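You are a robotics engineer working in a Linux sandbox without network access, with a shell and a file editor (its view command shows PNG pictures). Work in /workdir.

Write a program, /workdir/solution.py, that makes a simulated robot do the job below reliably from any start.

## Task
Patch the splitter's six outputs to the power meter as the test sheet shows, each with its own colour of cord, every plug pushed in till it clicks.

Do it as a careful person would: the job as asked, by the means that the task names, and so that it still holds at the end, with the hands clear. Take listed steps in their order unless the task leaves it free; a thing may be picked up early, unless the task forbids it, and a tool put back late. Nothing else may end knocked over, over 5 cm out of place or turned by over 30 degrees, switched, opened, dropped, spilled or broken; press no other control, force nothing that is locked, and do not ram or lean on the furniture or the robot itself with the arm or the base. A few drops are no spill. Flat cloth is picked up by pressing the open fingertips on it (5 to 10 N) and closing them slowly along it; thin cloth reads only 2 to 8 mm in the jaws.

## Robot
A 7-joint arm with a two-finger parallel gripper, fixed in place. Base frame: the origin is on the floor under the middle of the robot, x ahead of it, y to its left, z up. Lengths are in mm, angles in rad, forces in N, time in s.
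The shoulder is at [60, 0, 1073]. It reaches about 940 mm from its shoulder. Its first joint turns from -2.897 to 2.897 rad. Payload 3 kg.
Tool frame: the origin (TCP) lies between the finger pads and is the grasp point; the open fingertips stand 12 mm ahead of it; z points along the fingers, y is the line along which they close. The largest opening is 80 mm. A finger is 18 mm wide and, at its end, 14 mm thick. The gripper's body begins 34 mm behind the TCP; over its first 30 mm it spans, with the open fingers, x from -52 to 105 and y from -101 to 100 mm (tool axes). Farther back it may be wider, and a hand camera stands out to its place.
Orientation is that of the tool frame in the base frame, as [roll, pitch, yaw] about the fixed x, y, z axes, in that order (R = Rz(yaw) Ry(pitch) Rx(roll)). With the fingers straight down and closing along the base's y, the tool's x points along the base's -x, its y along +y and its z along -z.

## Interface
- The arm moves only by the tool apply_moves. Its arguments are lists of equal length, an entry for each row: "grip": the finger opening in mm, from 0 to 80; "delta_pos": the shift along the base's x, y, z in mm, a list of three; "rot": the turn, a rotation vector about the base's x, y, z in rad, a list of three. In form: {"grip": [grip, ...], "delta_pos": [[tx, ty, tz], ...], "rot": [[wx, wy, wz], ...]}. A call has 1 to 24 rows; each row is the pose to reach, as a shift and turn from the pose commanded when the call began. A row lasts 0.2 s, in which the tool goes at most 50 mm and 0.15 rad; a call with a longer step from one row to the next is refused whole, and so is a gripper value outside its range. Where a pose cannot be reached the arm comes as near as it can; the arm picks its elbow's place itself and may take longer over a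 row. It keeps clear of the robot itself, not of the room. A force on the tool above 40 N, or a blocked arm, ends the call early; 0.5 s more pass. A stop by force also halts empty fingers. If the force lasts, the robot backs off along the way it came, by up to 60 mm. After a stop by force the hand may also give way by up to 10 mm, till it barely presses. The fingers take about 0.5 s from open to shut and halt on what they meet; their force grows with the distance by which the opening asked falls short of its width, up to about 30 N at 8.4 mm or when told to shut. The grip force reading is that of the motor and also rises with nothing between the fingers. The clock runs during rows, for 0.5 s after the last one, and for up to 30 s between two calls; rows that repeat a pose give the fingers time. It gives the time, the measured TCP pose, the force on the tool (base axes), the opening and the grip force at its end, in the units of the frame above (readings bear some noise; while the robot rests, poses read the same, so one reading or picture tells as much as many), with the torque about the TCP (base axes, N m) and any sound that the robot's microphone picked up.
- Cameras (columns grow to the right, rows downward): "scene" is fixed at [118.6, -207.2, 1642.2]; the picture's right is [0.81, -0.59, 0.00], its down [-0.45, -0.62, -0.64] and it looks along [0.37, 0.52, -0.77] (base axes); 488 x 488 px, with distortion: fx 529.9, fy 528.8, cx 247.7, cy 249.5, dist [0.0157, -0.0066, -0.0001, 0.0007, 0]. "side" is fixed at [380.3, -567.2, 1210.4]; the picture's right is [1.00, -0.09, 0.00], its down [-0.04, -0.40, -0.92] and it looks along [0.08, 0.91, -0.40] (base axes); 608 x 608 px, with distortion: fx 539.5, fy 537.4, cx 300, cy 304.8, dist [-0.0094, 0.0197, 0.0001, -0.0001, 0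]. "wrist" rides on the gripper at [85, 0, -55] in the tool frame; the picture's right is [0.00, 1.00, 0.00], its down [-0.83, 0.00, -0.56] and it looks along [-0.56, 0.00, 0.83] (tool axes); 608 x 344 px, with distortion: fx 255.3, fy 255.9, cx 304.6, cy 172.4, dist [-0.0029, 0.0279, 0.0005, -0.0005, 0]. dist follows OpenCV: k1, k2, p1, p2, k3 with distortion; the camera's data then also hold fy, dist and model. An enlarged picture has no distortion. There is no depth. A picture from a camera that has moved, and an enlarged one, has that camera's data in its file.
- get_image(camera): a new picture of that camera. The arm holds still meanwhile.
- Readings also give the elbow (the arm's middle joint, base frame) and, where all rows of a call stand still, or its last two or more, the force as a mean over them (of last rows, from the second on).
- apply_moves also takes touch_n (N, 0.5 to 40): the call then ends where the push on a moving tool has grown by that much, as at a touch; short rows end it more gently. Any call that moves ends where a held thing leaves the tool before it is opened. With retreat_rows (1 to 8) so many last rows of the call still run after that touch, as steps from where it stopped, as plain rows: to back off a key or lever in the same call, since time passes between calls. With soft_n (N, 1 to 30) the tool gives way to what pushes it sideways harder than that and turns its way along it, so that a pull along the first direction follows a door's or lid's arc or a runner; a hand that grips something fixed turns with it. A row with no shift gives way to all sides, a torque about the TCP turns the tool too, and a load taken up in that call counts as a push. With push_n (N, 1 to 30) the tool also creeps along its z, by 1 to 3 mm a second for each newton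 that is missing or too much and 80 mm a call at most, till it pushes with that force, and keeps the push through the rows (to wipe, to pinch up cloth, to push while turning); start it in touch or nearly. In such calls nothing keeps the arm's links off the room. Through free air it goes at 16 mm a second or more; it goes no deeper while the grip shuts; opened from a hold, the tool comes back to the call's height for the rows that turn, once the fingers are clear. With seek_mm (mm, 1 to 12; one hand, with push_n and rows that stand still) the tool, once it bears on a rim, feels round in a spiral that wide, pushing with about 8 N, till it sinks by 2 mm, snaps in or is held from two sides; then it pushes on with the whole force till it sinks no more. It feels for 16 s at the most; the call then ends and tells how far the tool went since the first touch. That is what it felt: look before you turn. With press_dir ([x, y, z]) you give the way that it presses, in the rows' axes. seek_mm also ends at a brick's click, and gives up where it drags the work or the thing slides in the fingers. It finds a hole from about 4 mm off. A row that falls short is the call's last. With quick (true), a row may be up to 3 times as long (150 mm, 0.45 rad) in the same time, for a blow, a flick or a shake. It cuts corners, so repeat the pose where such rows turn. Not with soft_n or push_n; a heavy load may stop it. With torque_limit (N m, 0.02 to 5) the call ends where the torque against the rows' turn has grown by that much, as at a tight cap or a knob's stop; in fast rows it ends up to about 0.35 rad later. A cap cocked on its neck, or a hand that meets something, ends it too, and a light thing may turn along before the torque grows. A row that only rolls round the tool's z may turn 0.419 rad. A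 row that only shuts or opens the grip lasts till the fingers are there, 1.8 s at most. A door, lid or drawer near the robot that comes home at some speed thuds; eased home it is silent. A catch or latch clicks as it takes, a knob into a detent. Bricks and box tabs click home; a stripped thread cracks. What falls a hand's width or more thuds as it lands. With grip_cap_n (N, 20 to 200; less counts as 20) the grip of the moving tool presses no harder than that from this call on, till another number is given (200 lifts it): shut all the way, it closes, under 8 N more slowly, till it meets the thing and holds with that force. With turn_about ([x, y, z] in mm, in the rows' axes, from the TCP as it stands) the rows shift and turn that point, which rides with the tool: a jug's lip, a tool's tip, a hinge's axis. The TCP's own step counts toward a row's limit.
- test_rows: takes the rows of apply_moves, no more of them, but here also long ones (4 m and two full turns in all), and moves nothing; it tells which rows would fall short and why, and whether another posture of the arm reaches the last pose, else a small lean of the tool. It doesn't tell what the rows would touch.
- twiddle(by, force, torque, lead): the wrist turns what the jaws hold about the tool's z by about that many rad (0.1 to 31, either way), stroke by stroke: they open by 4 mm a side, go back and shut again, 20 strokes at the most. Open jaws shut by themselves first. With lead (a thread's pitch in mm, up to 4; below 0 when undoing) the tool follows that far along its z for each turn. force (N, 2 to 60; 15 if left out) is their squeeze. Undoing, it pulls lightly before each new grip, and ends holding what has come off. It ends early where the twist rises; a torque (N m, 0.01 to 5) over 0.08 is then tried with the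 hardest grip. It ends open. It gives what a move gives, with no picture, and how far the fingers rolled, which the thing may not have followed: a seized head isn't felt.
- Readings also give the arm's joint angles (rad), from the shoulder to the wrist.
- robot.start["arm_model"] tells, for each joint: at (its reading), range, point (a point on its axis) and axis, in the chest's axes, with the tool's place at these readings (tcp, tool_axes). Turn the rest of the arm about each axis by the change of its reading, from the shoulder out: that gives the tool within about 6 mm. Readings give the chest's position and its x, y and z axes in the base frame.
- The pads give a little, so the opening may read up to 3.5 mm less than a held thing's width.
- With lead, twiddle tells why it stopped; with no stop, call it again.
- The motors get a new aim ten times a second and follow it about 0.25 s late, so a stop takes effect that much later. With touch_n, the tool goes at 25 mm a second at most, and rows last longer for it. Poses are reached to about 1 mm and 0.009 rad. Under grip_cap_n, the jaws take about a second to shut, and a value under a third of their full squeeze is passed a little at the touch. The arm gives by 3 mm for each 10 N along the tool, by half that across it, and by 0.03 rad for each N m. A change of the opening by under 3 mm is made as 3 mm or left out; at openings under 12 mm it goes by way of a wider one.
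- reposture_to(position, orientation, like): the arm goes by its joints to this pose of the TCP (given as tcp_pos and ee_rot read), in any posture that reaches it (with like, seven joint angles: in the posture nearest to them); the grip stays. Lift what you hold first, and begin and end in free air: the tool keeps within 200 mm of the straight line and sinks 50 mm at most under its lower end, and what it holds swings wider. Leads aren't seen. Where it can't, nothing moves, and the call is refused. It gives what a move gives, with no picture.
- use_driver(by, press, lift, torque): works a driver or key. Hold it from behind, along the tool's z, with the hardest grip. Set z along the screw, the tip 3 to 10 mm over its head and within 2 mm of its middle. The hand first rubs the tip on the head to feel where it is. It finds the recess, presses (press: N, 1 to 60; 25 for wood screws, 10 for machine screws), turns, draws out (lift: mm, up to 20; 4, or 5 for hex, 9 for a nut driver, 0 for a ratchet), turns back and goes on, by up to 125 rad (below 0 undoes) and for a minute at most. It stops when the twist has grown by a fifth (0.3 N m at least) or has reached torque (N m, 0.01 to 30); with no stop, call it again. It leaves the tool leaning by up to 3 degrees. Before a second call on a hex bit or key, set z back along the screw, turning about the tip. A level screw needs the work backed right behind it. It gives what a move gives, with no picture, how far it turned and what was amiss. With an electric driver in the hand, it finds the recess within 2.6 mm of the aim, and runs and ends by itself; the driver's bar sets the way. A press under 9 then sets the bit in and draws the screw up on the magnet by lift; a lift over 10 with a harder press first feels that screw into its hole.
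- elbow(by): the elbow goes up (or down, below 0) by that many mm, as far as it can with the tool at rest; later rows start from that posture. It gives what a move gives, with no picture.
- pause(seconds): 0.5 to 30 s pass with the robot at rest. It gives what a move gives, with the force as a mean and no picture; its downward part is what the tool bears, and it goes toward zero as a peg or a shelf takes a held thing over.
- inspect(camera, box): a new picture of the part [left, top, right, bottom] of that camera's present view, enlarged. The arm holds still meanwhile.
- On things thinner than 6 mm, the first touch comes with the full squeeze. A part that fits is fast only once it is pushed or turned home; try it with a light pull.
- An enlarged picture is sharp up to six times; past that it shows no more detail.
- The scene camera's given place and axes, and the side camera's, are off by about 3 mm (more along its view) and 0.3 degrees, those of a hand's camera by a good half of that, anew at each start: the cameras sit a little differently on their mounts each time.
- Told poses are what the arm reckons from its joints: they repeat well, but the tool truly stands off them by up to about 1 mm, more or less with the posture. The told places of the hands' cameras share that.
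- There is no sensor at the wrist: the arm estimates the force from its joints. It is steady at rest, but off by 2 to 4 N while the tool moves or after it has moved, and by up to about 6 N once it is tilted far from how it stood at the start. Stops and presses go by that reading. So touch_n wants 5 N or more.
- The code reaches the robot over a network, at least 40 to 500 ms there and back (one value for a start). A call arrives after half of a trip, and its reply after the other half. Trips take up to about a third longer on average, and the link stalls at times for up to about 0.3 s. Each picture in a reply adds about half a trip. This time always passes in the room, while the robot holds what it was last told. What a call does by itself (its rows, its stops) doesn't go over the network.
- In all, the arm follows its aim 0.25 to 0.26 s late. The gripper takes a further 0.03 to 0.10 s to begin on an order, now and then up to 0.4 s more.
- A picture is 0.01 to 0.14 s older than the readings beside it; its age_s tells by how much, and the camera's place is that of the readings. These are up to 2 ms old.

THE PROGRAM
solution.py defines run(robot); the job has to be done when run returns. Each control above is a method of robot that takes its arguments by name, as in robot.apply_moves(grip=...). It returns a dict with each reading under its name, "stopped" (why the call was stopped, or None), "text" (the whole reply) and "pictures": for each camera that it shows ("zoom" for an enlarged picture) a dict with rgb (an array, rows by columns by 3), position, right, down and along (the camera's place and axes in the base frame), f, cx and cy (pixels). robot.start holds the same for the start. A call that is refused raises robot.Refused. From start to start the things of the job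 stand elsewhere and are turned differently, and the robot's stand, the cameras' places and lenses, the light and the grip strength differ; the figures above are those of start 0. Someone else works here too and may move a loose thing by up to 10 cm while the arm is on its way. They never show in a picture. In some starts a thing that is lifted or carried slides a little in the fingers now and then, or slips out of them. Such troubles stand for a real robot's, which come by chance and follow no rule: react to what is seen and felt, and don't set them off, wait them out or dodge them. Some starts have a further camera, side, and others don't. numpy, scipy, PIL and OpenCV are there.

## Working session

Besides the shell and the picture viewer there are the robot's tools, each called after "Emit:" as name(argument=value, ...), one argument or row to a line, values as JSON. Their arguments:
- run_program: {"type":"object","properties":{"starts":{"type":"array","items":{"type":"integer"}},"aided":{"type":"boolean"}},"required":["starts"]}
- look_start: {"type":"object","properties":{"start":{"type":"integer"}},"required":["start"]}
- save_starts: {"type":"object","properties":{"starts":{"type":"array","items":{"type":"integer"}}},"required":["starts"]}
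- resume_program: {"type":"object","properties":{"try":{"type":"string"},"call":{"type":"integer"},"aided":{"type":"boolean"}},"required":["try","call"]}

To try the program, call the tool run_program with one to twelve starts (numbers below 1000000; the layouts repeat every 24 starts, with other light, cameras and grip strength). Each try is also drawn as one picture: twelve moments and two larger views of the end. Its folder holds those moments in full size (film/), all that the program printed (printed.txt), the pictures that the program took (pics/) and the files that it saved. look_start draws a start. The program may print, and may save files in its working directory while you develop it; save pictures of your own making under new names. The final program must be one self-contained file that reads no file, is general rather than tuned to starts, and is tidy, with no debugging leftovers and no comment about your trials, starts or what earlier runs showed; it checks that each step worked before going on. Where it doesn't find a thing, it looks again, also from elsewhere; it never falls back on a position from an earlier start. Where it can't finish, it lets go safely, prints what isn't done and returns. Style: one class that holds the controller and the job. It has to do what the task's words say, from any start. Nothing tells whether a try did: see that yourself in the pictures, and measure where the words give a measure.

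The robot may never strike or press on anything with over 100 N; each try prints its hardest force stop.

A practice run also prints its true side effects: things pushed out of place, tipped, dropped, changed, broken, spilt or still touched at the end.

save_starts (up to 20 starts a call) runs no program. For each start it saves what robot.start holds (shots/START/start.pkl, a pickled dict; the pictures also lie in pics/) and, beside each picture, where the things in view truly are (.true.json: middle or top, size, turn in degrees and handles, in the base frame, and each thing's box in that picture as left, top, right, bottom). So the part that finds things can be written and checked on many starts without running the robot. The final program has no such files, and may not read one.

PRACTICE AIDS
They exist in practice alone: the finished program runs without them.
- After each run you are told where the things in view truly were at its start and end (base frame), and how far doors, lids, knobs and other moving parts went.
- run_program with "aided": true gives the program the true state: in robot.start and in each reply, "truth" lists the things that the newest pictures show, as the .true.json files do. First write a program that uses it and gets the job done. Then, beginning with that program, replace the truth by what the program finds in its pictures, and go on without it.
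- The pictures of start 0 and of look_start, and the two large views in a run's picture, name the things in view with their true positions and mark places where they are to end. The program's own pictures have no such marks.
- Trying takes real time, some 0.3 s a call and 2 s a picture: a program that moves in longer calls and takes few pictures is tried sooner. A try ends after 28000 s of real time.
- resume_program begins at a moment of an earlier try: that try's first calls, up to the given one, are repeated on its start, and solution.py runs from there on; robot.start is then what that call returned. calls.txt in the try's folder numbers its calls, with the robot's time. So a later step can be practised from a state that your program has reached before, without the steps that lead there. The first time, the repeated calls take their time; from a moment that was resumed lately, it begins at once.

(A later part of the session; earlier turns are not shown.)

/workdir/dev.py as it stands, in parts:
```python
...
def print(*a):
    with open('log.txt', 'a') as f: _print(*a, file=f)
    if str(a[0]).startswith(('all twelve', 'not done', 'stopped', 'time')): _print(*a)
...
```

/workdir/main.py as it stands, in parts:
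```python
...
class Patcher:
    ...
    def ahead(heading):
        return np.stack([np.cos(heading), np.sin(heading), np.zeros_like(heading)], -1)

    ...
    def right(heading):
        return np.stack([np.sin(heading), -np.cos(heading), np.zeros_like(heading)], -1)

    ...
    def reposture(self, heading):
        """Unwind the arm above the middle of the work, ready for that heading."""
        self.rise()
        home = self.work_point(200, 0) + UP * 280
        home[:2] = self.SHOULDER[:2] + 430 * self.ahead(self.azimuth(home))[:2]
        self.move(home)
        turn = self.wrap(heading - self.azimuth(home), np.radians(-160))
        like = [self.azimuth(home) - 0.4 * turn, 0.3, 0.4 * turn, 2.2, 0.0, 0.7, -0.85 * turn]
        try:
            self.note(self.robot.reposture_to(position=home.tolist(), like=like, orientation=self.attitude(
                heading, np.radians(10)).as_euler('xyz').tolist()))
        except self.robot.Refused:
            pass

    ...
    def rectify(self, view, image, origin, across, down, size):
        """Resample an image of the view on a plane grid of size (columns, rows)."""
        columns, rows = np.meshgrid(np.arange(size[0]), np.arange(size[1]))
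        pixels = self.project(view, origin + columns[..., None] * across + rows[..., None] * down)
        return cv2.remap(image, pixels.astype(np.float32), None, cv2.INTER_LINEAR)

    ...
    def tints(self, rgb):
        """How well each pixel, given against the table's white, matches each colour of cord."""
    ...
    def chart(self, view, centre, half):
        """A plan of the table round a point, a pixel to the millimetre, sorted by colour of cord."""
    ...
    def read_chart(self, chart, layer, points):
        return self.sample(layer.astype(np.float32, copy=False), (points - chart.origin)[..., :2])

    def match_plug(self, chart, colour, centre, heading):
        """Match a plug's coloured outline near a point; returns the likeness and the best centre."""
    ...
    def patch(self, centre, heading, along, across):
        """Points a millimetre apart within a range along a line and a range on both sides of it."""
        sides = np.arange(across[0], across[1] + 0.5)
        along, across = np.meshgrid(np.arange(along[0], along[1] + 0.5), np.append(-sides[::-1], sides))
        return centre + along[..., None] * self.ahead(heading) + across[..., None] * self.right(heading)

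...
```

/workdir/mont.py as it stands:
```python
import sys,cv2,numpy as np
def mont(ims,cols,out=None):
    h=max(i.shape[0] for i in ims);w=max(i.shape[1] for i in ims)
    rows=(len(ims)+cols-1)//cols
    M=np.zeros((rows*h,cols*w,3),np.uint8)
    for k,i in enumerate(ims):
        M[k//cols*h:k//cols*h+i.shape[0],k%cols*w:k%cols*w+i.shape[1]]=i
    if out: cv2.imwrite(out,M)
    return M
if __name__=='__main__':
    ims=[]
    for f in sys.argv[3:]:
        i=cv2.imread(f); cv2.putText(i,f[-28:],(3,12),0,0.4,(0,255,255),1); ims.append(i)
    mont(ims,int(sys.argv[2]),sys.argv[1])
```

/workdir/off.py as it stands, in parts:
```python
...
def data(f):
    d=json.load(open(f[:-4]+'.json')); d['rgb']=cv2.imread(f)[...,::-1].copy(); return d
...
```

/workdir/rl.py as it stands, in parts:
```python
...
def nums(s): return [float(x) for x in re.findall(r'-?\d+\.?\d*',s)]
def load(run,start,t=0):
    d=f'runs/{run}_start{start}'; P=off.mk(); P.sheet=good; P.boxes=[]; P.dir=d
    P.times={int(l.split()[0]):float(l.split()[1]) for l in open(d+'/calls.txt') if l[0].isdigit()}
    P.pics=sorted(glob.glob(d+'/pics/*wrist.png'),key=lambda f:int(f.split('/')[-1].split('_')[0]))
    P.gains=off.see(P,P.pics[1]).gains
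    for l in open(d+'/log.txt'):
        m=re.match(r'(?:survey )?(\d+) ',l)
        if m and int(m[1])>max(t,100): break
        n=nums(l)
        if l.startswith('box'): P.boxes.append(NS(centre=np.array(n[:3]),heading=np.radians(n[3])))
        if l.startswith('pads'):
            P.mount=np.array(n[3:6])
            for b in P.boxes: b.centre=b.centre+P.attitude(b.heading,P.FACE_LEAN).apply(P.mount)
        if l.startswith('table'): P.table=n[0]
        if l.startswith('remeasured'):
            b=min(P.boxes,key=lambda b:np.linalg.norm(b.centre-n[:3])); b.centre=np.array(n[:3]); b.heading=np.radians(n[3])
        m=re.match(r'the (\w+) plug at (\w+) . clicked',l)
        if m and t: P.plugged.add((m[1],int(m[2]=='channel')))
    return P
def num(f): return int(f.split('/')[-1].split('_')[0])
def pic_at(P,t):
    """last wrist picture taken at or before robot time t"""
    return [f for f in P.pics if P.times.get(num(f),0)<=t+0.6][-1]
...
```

View /workdir/v/a.png

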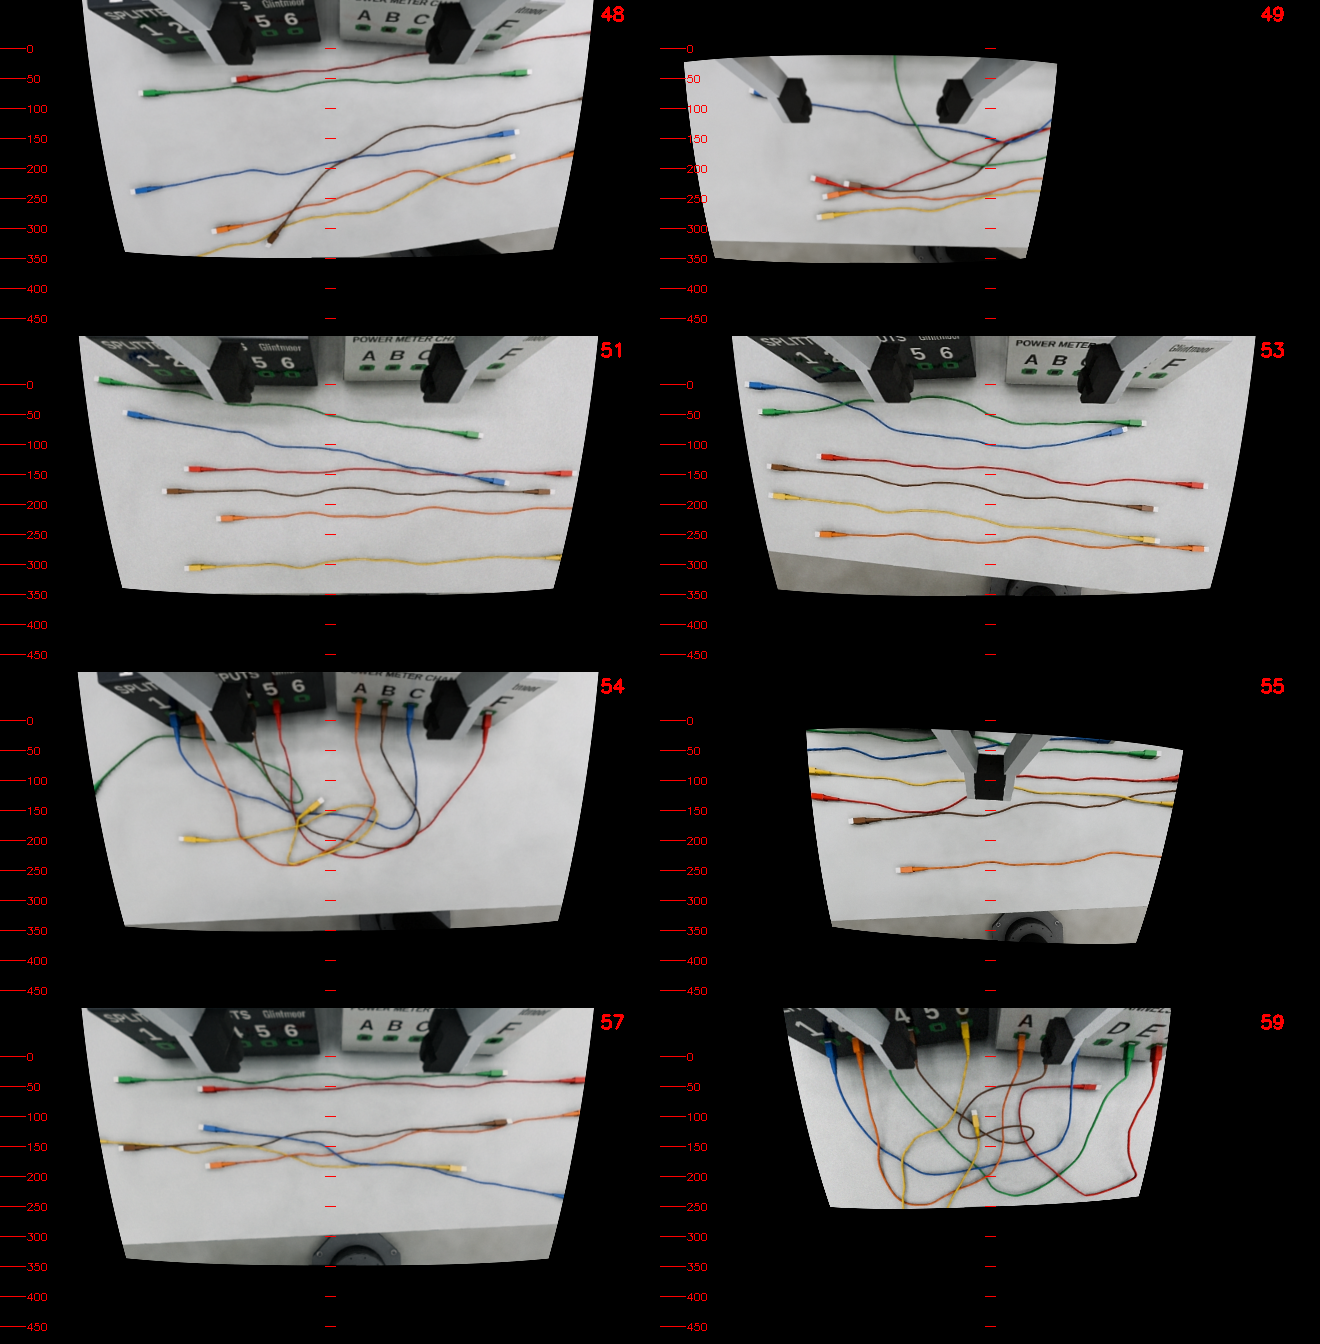

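```bash
cd /workdir && grep -h "pick " runs/032_*/log.txt | awk '{print $4}' | sort -n | uniq -c | tr '\n' ';'; echo; grep -n "pop\|thud" runs/032_*/log.txt | cut -c1-120; echo; awk '/^559 handle/,/^687 handle/' runs/032_start54/log.txt | grep -v "^survey" | cut -c1-150;  awk '/^1290 handle/,/^1381 handle/' runs/032_start54/log.txt | grep -v "^survey"| cut -c1-150; python3 lg.py 032 59 | cut -c1-200 | head -44
```

```text
      6 0.0;      1 0.6;      2 0.8;      1 1.5;      2 2.1;      1 2.2;      5 6.8;      3 7.0;     13 7.6;     12 7.7;     18 7.8;     19 7.9;     17 8.0;      1 8.2;      1 8.4;      1 8.5;
runs/032_start54/log.txt:148:      @ 709 pop None [-2.0, -2.0, -0.0]
runs/032_start57/log.txt:12:      @ 72 thud, thud None [1.0, -1.0, -1.0]
runs/032_start59/log.txt:196:      @ 1408 pop None [0.0, 2.0, 0.0]
runs/032_start59/log.txt:288:      @ 2001 pop stopped in row 1: the force on the tool changed by as much as was aske [-2
runs/032_start59/log.txt:324:      @ 2269 pop None [1.0, 1.0, 0.0]

559 handle red 1 [ 285.8 -263. ] -107 0.98 tries 2 direct True crossed False cord 330
      @ 568 None stopped in row 9: the force on the tool changed by as much as was aske [-1.0, -2.0, 2.0]
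  pick deep 0.5 7.9 table 740.1
  refit [ 0.4 -0.1 -0.2] -0.1 15.6 z 781.0 level 793.2
     press -6.0 7.9
     press -5.0 10.9
     press -3.7 14.4
     seek 0.8 
     press 0.8 8.9
     press 2.5 12.7
     press 4.1 14.3
     press 6.6 15.7
  insert 0 lateral 4.6 z 2.2
  failed, arrived True None 7.9 [-0.2 -9.2 -5.2]
      @ 614 None stopped in row 4: the force on the tool changed by as much as was aske [-6.0, 5.0, -1.0]
      @ 614 None stopped in row 1: the force on the tool changed by as much as was aske [-4.0, 3.0, 0.0]
      @ 616 None stopped in row 1: the force on the tool changed by as much as was aske [-5.0, 5.0, -1.0]
      @ 616 None stopped in row 1: the force on the tool changed by as much as was aske [-2.0, 2.0, -2.0]
      @ 618 None stopped in row 1: the force on the tool changed by as much as was aske [-2.0, 2.0, -3.0]
remeasured [ 535.8 -295.5  781.7] -52.9 13.8 moved 2.0
not there red [ 447. -335.  744.]
687 handle yellow 0 [648.5  -7.4] -127 0.78 tries 1 direct False crossed True cord 330
1290 handle yellow 0 [ 437.4 -173.7] 75 0.91 tries 5 direct True crossed False cord 105
  pick high 3.8 8.2 table 740.1
  refit [-0.2 -0.4 -0.2] -0.3 10.8 z 780.9 level 796.8
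     press -4.1 -1.6
     press -1.9 -1.0
     press -1.5 1.7
     press -1.0 5.9
     press -0.4 10.2
     press 1.6 12.7
     press 3.4 14.5
      @ 1352 None stopped in row 3: it sank and bears again, or is held from two sides;  [-1.0, -3.0, -0.0]
     seek 8.9 
     press 9.0 6.9
  insert 0 lateral 4.0 z 1.7
  failed, arrived True None 8.2 [-0.6 -5.3 -0.5]
      @ 1355 None stopped in row 3: the force on the tool changed by as much as was aske [-6.0, -0.0, -0.0]
      @ 1356 None stopped in row 1: the force on the tool changed by as much as was aske [-5.0, -2.0, 2.0]
      @ 1357 None stopped in row 1: the force on the tool changed by as much as was aske [-1.0, -1.0, 1.0]
      @ 1365 None stopped in row 8: the force on the tool changed by as much as was aske [-2.0, -2.0, 2.0]
remeasured [ 738.  -111.6  781.8] -40.6 11.0 moved 41.0
1381 handle green 1 [701.3 -61.3] 42 0.78 tries 2 direct False crossed False cord 330
box [830.9 -194.1 781.9] -43 20.9 |box [612.8 -369.5 781.9] -47.8 20.4 |proud 33.6 ((-76), (23)) |@ 36 passed its limit at 40 N (the [-4, 3, 2] |remeasured [626.2 -375.6 782.8] -52.4 19.6 moved 13.3 |
60 red0 (789,-147,35) .98 t0 |R95 c69 at [712 -202] -9 sk-40 to [572 -48] -9 |h-0.7 w0 |
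98 gre1 (476,-445,-137) .99 t0 |R-3 c30 at [474 -447] 43 sk-180 to [324 -457] 42 |h3.6 w7.8 |no green [918 -45 745] |
138 gre0 (820,-126,35) .98 t0 |R50 c54 at [780 -155] -5 sk-40 to [706 -119] 27 |h-0.3 w0 |no red [657 -89 745] |S1 |
241 bro0 (724,-21,41) .97 t0 D |pick deep 0 7.8  |insert 1 -0.3 z -0.2 |OK |
289 gre0 (749,-92,29) .99 t1 |R20 c27 at [733 -101] 29 sk0 to [712 -131] 27 |h0.1 w4.4 |
322 gre0 (731,-118,24) .99 t2 D |pick deep -0.1 7.8  |insert 1 -0.3 z 0 |OK |
369 blu1 (472,-344,-126) .97 t0 D X |R-3 c70 at [470 -347] -126 sk0 to [400 -347] -123 |h3.4 w7.6 |
406 blu1 (401,-344,-128) .98 t1 D |pick deep -0.2 8  |insert 1 -0.3 z 0.2 |OK |no red [532 -439 745] |S1 |
528 blu0 (856,37,42) .98 t0 D |pick deep -0 8  |insert 1 -0.3 z -0.4 |OK |
575 yel0 (692,111,49) .99 t0 D |pick deep -0 7.8  |insert 1 -0.3 z -0.2 |OK |no yellow [605 6 744] |no yellow [682 -189 744] |no green [801 -134 744] |S0 |no red [532 -440 744] |S1 |no yellow [476 -16
740 red1 (380,-440,-126) .98 t0 |R135 c65 at [445 -323] -105 sk0 to [369 -232] -105 |h-0.2 w0 |
773 red1 (380,-364,-76) .89 t1 D X |R55 c38 at [368 -311] -79 sk0 to [468 -190] -78 |h-0.1 w0.9 |
808 red1 (472,-245,-82) .99 t2 D |pick deep -0.1 8  |insert 1 -0.3 z 0.2 |OK |
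861 ora0 (746,120,47) .98 t0 D |pick deep 0.3 7.8  |insert 1 -0.3 z -0.2 |OK |
912 ora1 (322,-288,-140) .98 t0 D |pick deep 0.1 7.8  |insert 1 -0.7 z 0.1 |OK |
968 yel1 (331,-370,-129) .99 t0 D |pick deep -0.1 7.8  |insert 1 -0.6 z 0.1 |OK |
1023 gre1 (343,-413,-125) .98 t1 D |pick deep 0.1 7.8  |insert 1 -0.4 z -0.2 |OK |
1075 bro1 (362,-489,-125) .96 t0 D |pick deep 0.1 7.8  |insert 1 0.3 z 0 |OK |S1 |S0 |no red [568 -211 744] ... |S1 |S0 |
1340 red0 (570,-211,-31) .68 t1 D X |R35 c32 at [540 -196] -4 sk0 to [405 -209] -2 |h-0 w0 |no red [462 -210 744] |
1385 red0 (469,-278,138) .78 t2 |R-3 c34 at [467 -276] 318 sk-180 lean 8 to [427 -290] 43 |h4.1 w0.4 |@ 1408 pop None [0, 2, 0] |
1417 red0 (481,-297,-38) .75 t3 D X |R55 c41 at [435 -273] 5 sk0 to [367 -309] 13 |h-0 w0.9 |no red [421 -297 744] |
1456 red0 (522,-340,-37) .97 t4 D |pick high 3.3 7.6  |insert 1 -0.4 z -0.4 |OK |remeasured [829.1 -193.8 783.8] -42.9 11.6 moved 1.8 |remeasured [626 -375.3 782.7] -51.9 10.4 moved 13 |S0 |no yellow 
1536 red1 (657,-179,75) .77 t3 X |R25 c124 at [651 -202] 55 sk-20 to [558 -176] 43 |h2.3 w0 |
1576 yel0 (673,-124,-121) .77 t1 D X |R-3 c70 at [671 -126] -121 sk0 to [601 -76] -122 |h3.9 w4 |no red [651 -184 744] |
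1622 red1 (720,-175,-36) .75 t4 D X |R105 c63 at [628 -129] -30 sk0 to [562 -57] -30 |h-0.2 w1.1 |no yellow [682 -104 744] |no yellow [641 -169 744] |
1672 yel0 (680,-108,-125) .79 t2 X |R-3 c75 at [678 -111] -125 sk0 to [648 -31] -122 |h3.8 w1.9 |
1707 yel0 (682,-106,-128) .76 t3 X |R95 c84 at [749 -83] -63 sk-180 to [650 25] -63 |h-0.2 w0.4 |no yellow [670 -126 744] |
1754 yel0 (734,-156,-108) .75 t4 X |R95 c59 at [753 -69] -60 sk-20 to [659 33] -60 |h-0 w0.4 |no red [669 -140 744] |no red [563 -365 744] |S0 |no red [671 -160 744] |no red [563 -365 744] |S0 |no red
1949 red1 (713,-170,-34) .78 t5 D X |pick high 3.9 2.1  |
1979 red1 (704,-164,-30) .78 t6 D X |R85 c61 at [629 -126] -5 sk20 to [564 -55] -5 |h-0.1 w1.1 |
2018 yel0 (714,-192,119) .78 t5 X |
2028 yel0 (715,-189,122) .78 t6 X |R-3 c246 at [713 -187] 302 sk-180 to [514 -252] 88 |no yellow [715 -189 744] |
2065 red1 (726,-174,-25) .96 t7 |R115 c89 at [628 -116] -17 sk20 lean 8 to [568 -51] -17 |h0.3 w1.1 |no yellow [708 -184 744] |no yellow [560 -347 744] |no yellow [595 -191 744] |
2127 red1 (640,-136,-55) .96 t8 D X |pick high 4.4 7.8  |insert 1 -0.2 z -1.3 |OK |
2186 yel0 (595,-197,-86) .74 t7 D X |R45 c46 at [588 -153] -85 sk0 lean 8 to [475 -213] -78 |h-0 w1.1 |
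2219 yel0 (594,-208,-93) .78 t8 D X |pick high 3.8 0.8  |
2245 yel0 (593,-208,-93) .76 t9 D X |R65 c49 at [591 -145] -92 sk0 to [486 -184] -93 |h-0.2 w1.1 |@ 2269 pop None [1, 1, 0] |no yellow [482 -249 744] |no yellow [545 -354 744] |no yellow [570 -269 744
2329 yel0 (544,-351,-90) .98 t10 |R205 c90 at [571 -161] -56 sk0 to [515 -100] -56 |h-0 w0.6 |no yellow [539 -301 744] |no yellow [573 -209 744] |
2382 yel0 (551,-288,-84) .89 t11 D X |pick high 4.1 7.8  |seek -10.9 |insert 0 9.3 z 3.6 |failed, arrived True None 7.8 [-1.3 2.6 -1 ] |remeasured [831.7 -202.6 783.5] -39.5 13.1 moved 6.2 |
2480 yel0 (668,-183,-39) .96 t12 D |R-3 c24 at [670 -185] -39 sk0 lean 8 to [760 5] -31 |h3.5 w8.2 |not done: the yellow plug at output 6 |time 2514
```

```bash
cd /workdir && cat > stg.py <<'E'
"""staging pictures: stg.py RUN START:T ... (first staging picture after time T)"""
import sys,rl,cv2,numpy as np
from mont import mont
ims=[]
for a in sys.argv[2:]:
    s,t=a.split(':'); P=rl.load(sys.argv[1],s)
    f=[f for f in P.pics if P.times.get(rl.num(f),0)>float(t)+3 and rl.off.data(f)['position'][2]<860][0]
    im=cv2.imread(f)[::-1,::-1][30:200,213:393]; im=cv2.resize(im,None,fx=2.2,fy=2.2,interpolation=cv2.INTER_CUBIC)
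    cv2.putText(im,a,(3,15),0,0.5,(0,255,255),1); ims.append(im)
mont(ims,4,'v/a.png')
E
python3 stg.py 032 54:559 54:1290 59:2382 54:84 54:415 54:476 54:515 55:885; grep "seated " runs/032_start{48,51,53,55,59}/log.txt | awk '{printf "%s%s:%s ",substr($3,1,2),$4,$5} NR%12==0{print ""}'
```

```text
bl0:0.98 or0:0.94 gr0:0.92 br0:0.82 re0:0.98 ye0:0.91 bl1:0.99 or1:0.91 gr1:0.92 br1:0.79 re1:0.97 ye1:0.91 
bl0:0.98 or0:0.84 gr0:0.95 br0:0.81 re0:0.96 ye0:0.91 bl1:0.98 or1:0.88 gr1:0.95 br1:0.78 re1:0.9 ye1:0.89 
bl0:0.98 or0:0.93 gr0:0.95 br0:0.88 re0:0.97 ye0:0.93 bl1:0.99 or1:0.9 gr1:0.96 br1:0.83 re1:0.92 ye1:0.91 
bl0:0.99 or0:0.91 gr0:0.95 br0:0.81 re0:0.97 ye0:0.91 bl1:0.99 or1:0.91 gr1:0.96 br1:0.79 re1:0.93 ye1:0.9 
bl0:0.98 or0:0.94 gr0:0.88 br0:0.81 re0:0.99 ye0:0.03 bl1:0.98 or1:0.81 gr1:0.89 br1:0.64 re1:0.0 ye1:0.87 Traceback (most recent call last):
  File "/workdir/stg.py", line 7, in <module>
    f=[f for f in P.pics if P.times.get(rl.num(f),0)>float(t)+3 and rl.off.data(f)['position'][2]<860][0]
      ~~~~~~~~~~~~~~~~~~~~~~~~~~~~~~~~~~~~~~~~~~~~~~~~~~~~~~~~~~~~~~~~~~~~~~~~~~~~~~~~~~~~~~~~~~~~~~~~^^^
IndexError: list index out of range
```

View /workdir/v/a.png

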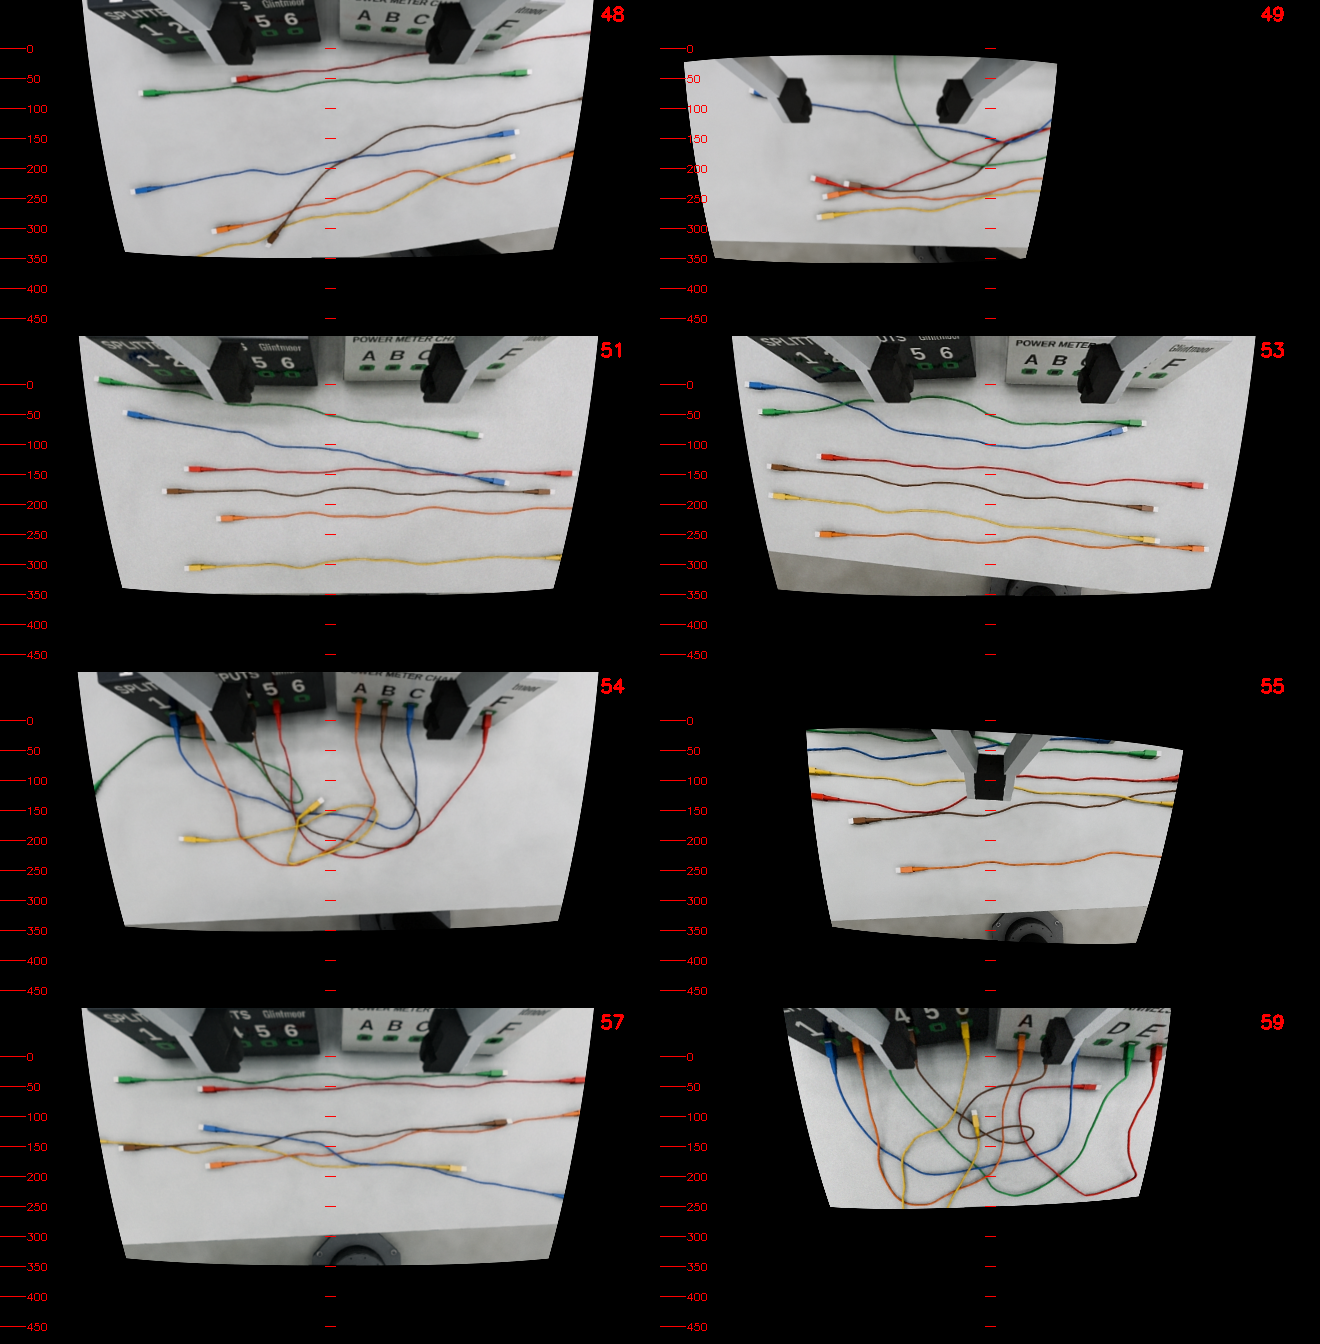

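```bash
cd /workdir && for s in 48 49 54 59; do echo $s $(ls runs/032_start$s/pics/*.png | wc -l) $(ls runs/032_start$s/pics/*.png | sed 's/.*\///; s/_.*//' | sort -n | awk 'NR<=12||NR%25==0' | tr '\n' ' '); done; du -sh runs; tail -2 runs/032_start54/calls.txt; cat runs/032_start54/printed.txt | head -5 | cut -c1-200
```

```text
48 62 000 000 000 003 006 008 011 013 016 017 019 030 063 390
49 211 000 000 000 002 005 007 010 011 013 024 027 029 174 272 355 462 514 565 617 668
54 709 000 000 000 002 005 007 010 011 013 024 035 038 154 347 435 569 742 808 864 919 972 1028 1083 1138 1191 1246 1301 1356 1411 1464 1519 1573 1628 1681 1736 1790 1844 1897 1952 2006
59 195 000 000 000 002 005 007 010 013 014 016 028 031 113 263 362 569 622 794 897
910M	runs
1941 4608.7 s apply_moves
1942 4608.8 s get_image
not done: the green plug at channel E, the red plug at channel F, the yellow plug at output 6
time 4609
```

```bash
cd /workdir && python3 - <<'E'
s=open('rl.py').read()
s=s.replace("""    P.gains=off""","""    shots=[l.split() for l in open(d+'/calls.txt') if 'get_image' in l]
    P.calls={num(f):int(l[0]) for f,l in zip(P.pics[1:],shots)}
    P.times={num(f):float(l[1]) for f,l in zip(P.pics[1:],shots)}
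    P.gains=off""")
open('rl.py','w').write(s)
E
python3 stg.py 032 54:559 54:1290 59:2382 54:84 54:415 54:476 54:515 55:885
```

```text
(no output)
```

View /workdir/v/a.png

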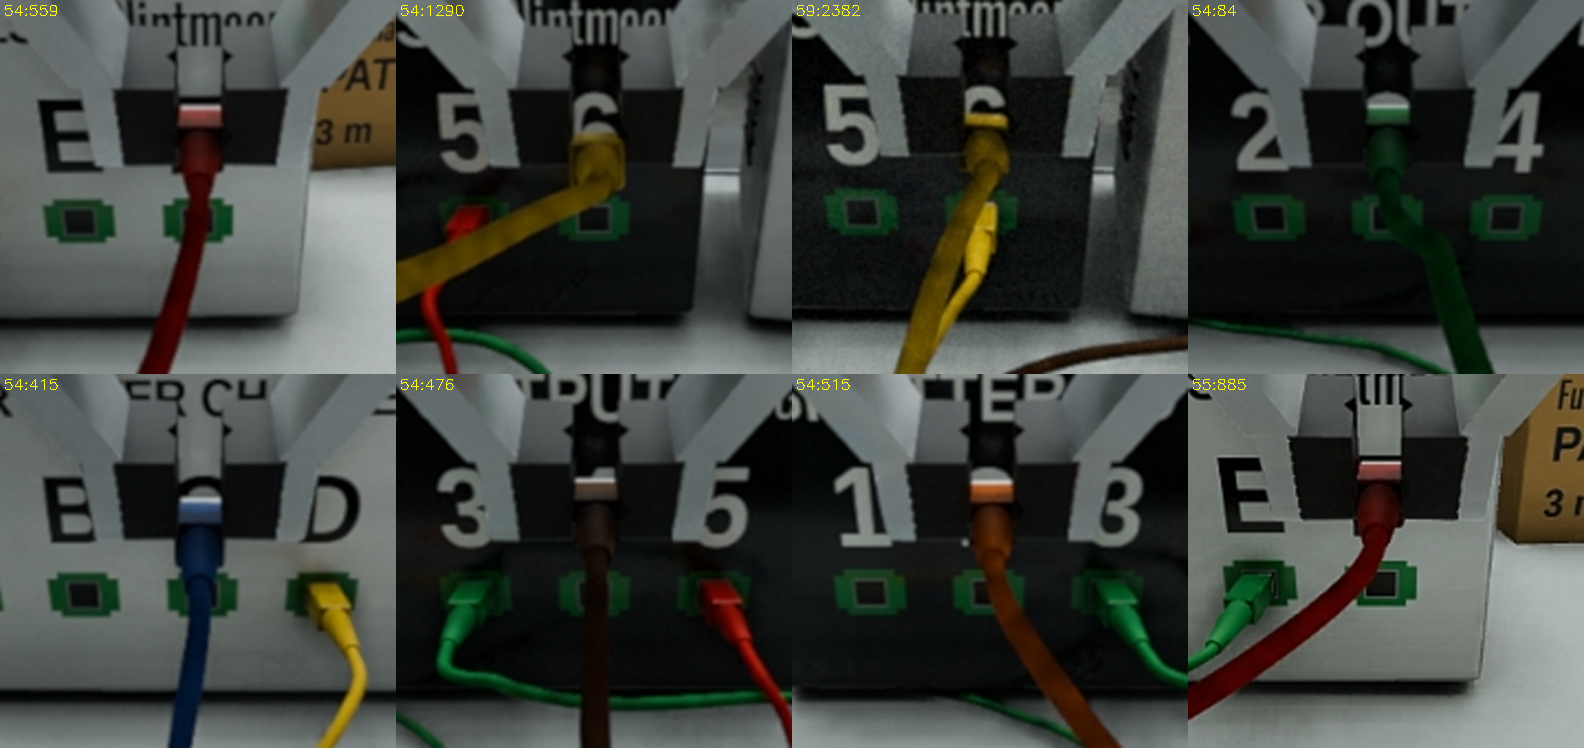

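```bash
cd /workdir && cat > t4.py <<'E'
import rl,re,cv2,numpy as np,off,sys
run=sys.argv[1]
for s in sys.argv[2:]:
    P=rl.load(run,s); L=open(P.dir+'/log.txt').read().split('\n'); o=[]
    stag=[f for f in P.pics[1:] if off.data(f)['position'][2]<850]; k=0
    for i,l in enumerate(L):
        m=re.match(r'(\d+) handle (\w+) (\d)',l)
        if m: t,col,end=int(m[1]),m[2],int(m[3])
        if l.startswith('  pick'): pk=l.split()[1][0]; ph=float(l.split()[2])
        if l.startswith('  refit'):
            n=rl.nums(l); z,level=n[-2:]; f=stag[k]; k+=1
            v=off.see(P,f,8); 
            top=P.pos+P.ahead(P.heading)*(17 if pk=='h' else 20)
            g=P.rectify(v,v.rgb,top+[0,0,2]-P.right(P.heading)*8,P.right(P.heading)/10,np.array([0,0,-.1]),(161,200))
            c=np.ptp(g[:,60:100].mean(1),axis=1); r=np.argmax(c>0.5*c[:150].max()); drop=r/10-2+4   # axis below TCP
            row=np.ptp(g[r+5:r+20].mean(0),axis=1); w=np.nonzero(row>0.5*row.max())[0]; lat=(w[0]+w[-1])/20-8
            pr=[rl.nums(x) for x in L[i+1:i+9] if 'press' in x]; 
            seek=any('seek' in x for x in L[i+1:i+[j for j,x in enumerate(L[i:]) if 'insert' in x or 'failed' in x][0]])
            contact=[p-q/2.8 for p,q in pr if q>4][:1]
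            o.append(f"{col[:2]}{end}{pk} ez{level-drop-z:+.1f} l{level-drop-782:+.1f} y{lat:+.1f} c{contact[0] if contact else 0:+.0f}{'S' if seek else ''}")
    print(s,' | '.join(o))
E
python3 t4.py 032 48 49 51 53 54 55 57 59
```

```text
48 re0h ez+0.1 l-1.7 y+0.2 c-9 | br0h ez+0.2 l-1.4 y+0.2 c-9S | or0h ez+0.0 l-1.0 y-0.2 c-8 | gr0d ez-0.9 l-2.0 y+0.1 c-10S | bl1h ez-1.4 l-1.8 y+0.2 c-5 | ye1h ez-0.5 l-1.6 y+0.2 c-7 | re1d ez+0.7 l-0.6 y+0.2 c-9 | bl0d ez-2.2 l-2.0 y-0.0 c-4 | or1d ez-1.4 l-1.6 y+0.1 c-6 | gr1d ez-0.4 l-1.4 y+0.1 c-7 | br1d ez-1.1 l-1.3 y+0.0 c-6 | ye0d ez-1.0 l-1.6 y+0.1 c-9
49 bl1d ez+0.1 l-1.3 y-0.2 c-8 | gr0h ez-0.5 l-1.2 y-0.3 c-9 | re1h ez+0.6 l-1.1 y-0.0 c-7
51 or0h ez-0.3 l-0.5 y+0.6 c-9 | gr1d ez-0.3 l-0.9 y+0.6 c-7 | br0d ez+1.1 l+0.7 y+0.2 c-12S | gr0d ez-0.2 l-0.4 y+0.5 c-9 | bl1h ez-0.6 l-1.0 y+0.8 c-8 | re0d ez-0.2 l-0.5 y+0.6 c-11S | bl0d ez-0.6 l-0.3 y+0.6 c-10S | ye0d ez-0.1 l-0.5 y+0.6 c-9 | or1d ez-1.0 l-1.0 y+0.6 c-7 | br1d ez-1.1 l-1.1 y+0.7 c-7 | re1d ez-0.2 l-1.0 y+0.7 c-7 | ye1d ez-0.9 l-1.3 y+0.6 c-8
53 gr0d ez-0.6 l-1.9 y-0.2 c-9 | bl1h ez+0.8 l-0.8 y+0.0 c-7 | bl0h ez-0.8 l-2.2 y-0.3 c-9 | re0d ez-0.3 l-1.5 y-0.2 c-7 | gr1d ez-0.4 l-1.7 y+0.0 c-10S | br1h ez-0.1 l-1.3 y-0.1 c-8 | ye1h ez-0.6 l-1.8 y-0.1 c-8 | or0d ez-0.7 l-1.8 y-0.2 c-8 | br0d ez-0.6 l-1.6 y-0.2 c-9 | re1d ez-0.5 l-1.7 y-0.1 c-8 | or1d ez-0.7 l-1.5 y-0.2 c-7 | ye0d ez-0.7 l-1.6 y-0.1 c-10
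54 gr0d ez-0.1 l-1.1 y+0.1 c-9S | ye1h ez-0.5 l-1.5 y+0.1 c-8 | re0h ez+0.6 l-0.5 y+0.0 c-7S | bl1h ez-0.2 l-1.0 y+0.1 c-11S | br0d ez-0.4 l-1.3 y-0.0 c-8 | or0d ez-1.0 l-1.5 y-0.0 c-8 | re1d ez+0.1 l-0.9 y-0.1 c-9S | bl0h ez-0.7 l-1.5 y-0.2 c-5 | or1d ez-0.5 l-1.0 y+0.0 c-7 | br1d ez-1.0 l-1.3 y-0.0 c-6 | ye0h ez-0.3 l-1.4 y+0.0 c-3S
55 gr1d ez-0.1 l-0.8 y-0.3 c-8 | bl1d ez-0.4 l-1.0 y-0.1 c-8 | gr0d ez-0.7 l-1.3 y-0.3 c-8 | or0d ez-0.7 l-1.2 y-0.2 c-9 | br0h ez-0.1 l-0.7 y-0.2 c-8 | re1d ez-0.3 l-0.8 y-0.2 c-8S | re0d ez-1.4 l-1.9 y-0.2 c-9 | or1d ez-0.5 l-0.8 y-0.2 c-7 | ye1h ez-0.5 l-1.1 y-0.2 c-8S | br1d ez-0.5 l-1.0 y-0.2 c-8 | ye0d ez-0.6 l-1.3 y-0.2 c-9 | bl0d ez-0.7 l-1.3 y-0.2 c-7
57 bl0d ez+0.5 l-0.7 y+0.3 c-8 | or0d ez+0.1 l-0.8 y+0.2 c-7S | gr0h ez+0.2 l-0.5 y+0.3 c-9S | br0d ez+0.2 l-0.4 y+0.4 c-8 | or1d ez+0.1 l-0.8 y+0.3 c-7
59 br0d ez-0.5 l+0.3 y-0.1 c-6 | gr0d ez-0.6 l+0.2 y-0.2 c-7 | bl1d ez-0.9 l-0.4 y-0.1 c-6 | bl0d ez-0.6 l-0.2 y+0.2 c-7 | ye0d ez-0.8 l+0.0 y+0.0 c-7 | re1d ez-1.1 l-0.2 y-0.1 c-6 | or0d ez-0.5 l+0.2 y-0.1 c-6 | or1d ez-0.6 l-0.1 y+0.0 c-6 | ye1d ez-1.1 l-0.1 y-0.0 c-7 | gr1d ez-1.1 l+0.0 y-0.0 c-8 | br1d ez-0.6 l+0.1 y+0.0 c-6 | re0h ez-0.8 l+0.2 y+2.2 c-7 | re1h ez+0.3 l+1.2 y+0.1 c-11 | ye0h ez+0.4 l+1.5 y+0.2 c-18S
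```

```bash
cd /workdir && cat > crop.py <<'E'
"""crop.py RUN START:T:X:Y:COLOUR ...: plan crop from the last picture before T, with the detector's values"""
import sys,rl,cv2,numpy as np,off
from mont import mont
ims=[]
for a in sys.argv[2:]:
    s,t,x,y,col=a.split(':'); P=rl.load(sys.argv[1],s,float(t)); f=rl.pic_at(P,float(t)); v=off.see(P,f)
    c=np.array([float(x),float(y),P.table+4]); ch=P.chart(v,c,70); col=[k for k in P.COLOURS if k.startswith(col)][0]
    best=max((P.match_plug(ch,col,c,h)+(h,) for h in np.radians(np.arange(0,360,3))),key=lambda r:r[0]); l,c2,h=best; T=ch.tints[col]
    rd=lambda L,al,ac: P.read_chart(ch,L,P.patch(c2,h,al,ac)).mean()
    print(a,f[-14:],'lik %.2f h %.0f body %.2f nose %.2f seen %.2f white %.0f solid %.2f'%(l,np.degrees(h),rd(T,(0,14),(0,2)),rd(T,(21,26),(0,2)),rd(ch.seen,(-22,26),(0,7)),rd(ch.white,(-22,26),(0,7)),cv2.GaussianBlur(T,(0,0),3.5)[50:90,50:90].max()))
    im=P.rectify(v,v.rgb,ch.origin,np.array([.5,0,0]),np.array([0,.5,0]),(280,280))[...,::-1]
    im=np.vstack([np.clip(im*1.1,0,255),np.dstack([cv2.resize(T*255+40*~ch.seen,(280,280))]*3)]).astype(np.uint8)
    cv2.putText(im,a,(2,12),0,0.4,(0,0,255),1); ims.append(im)
mont(ims,6,'v/a.png')
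E
python3 - <<'E'
import rl
for s,t0,t1 in (('49',752,760),('59',440,460),('54',160,181)):
    P=rl.load('032',s); print([(t,rl.off.data(f)['position']) for f in P.pics[1:] for t in [P.times[rl.num(f)]] if t0<t<t1])
E
python3 crop.py 032 49:756:317:529:br 59:452:532:-439:re 54:169:670:90:br 54:220:552:-24:re 55:524:531:347:ye 49:428:358:178:br
```

```text
[(752.8, [366.1, 565.3, 1091.0]), (756.3, [309.1, 511.1, 994.8]), (759.2, [365.8, 567.0, 1090.2])]
[(456.4, [517.2, -425.9, 995.0])]
[(172.2, [651.3, 87.6, 994.4]), (176.6, [699.9, 102.8, 1089.7])]
49:756:317:529:br /427_wrist.png lik 0.69 h 78 body 0.40 nose 0.01 seen 1.00 white 137 solid 0.42
59:452:532:-439:re /229_wrist.png lik 0.77 h 213 body 0.97 nose 0.09 seen 0.99 white 102 solid 0.97
54:169:670:90:br /100_wrist.png lik 0.95 h 48 body 0.88 nose 0.05 seen 1.00 white 147 solid 0.70
54:220:552:-24:re /143_wrist.png lik 0.82 h 237 body 0.61 nose 0.06 seen 1.00 white 147 solid 0.41
55:524:531:347:ye /322_wrist.png lik 0.82 h 255 body 0.78 nose 0.00 seen 1.00 white 141 solid 0.46
49:428:358:178:br /248_wrist.png lik 0.77 h 114 body 0.79 nose 0.29 seen 1.00 white 158 solid 0.51
```

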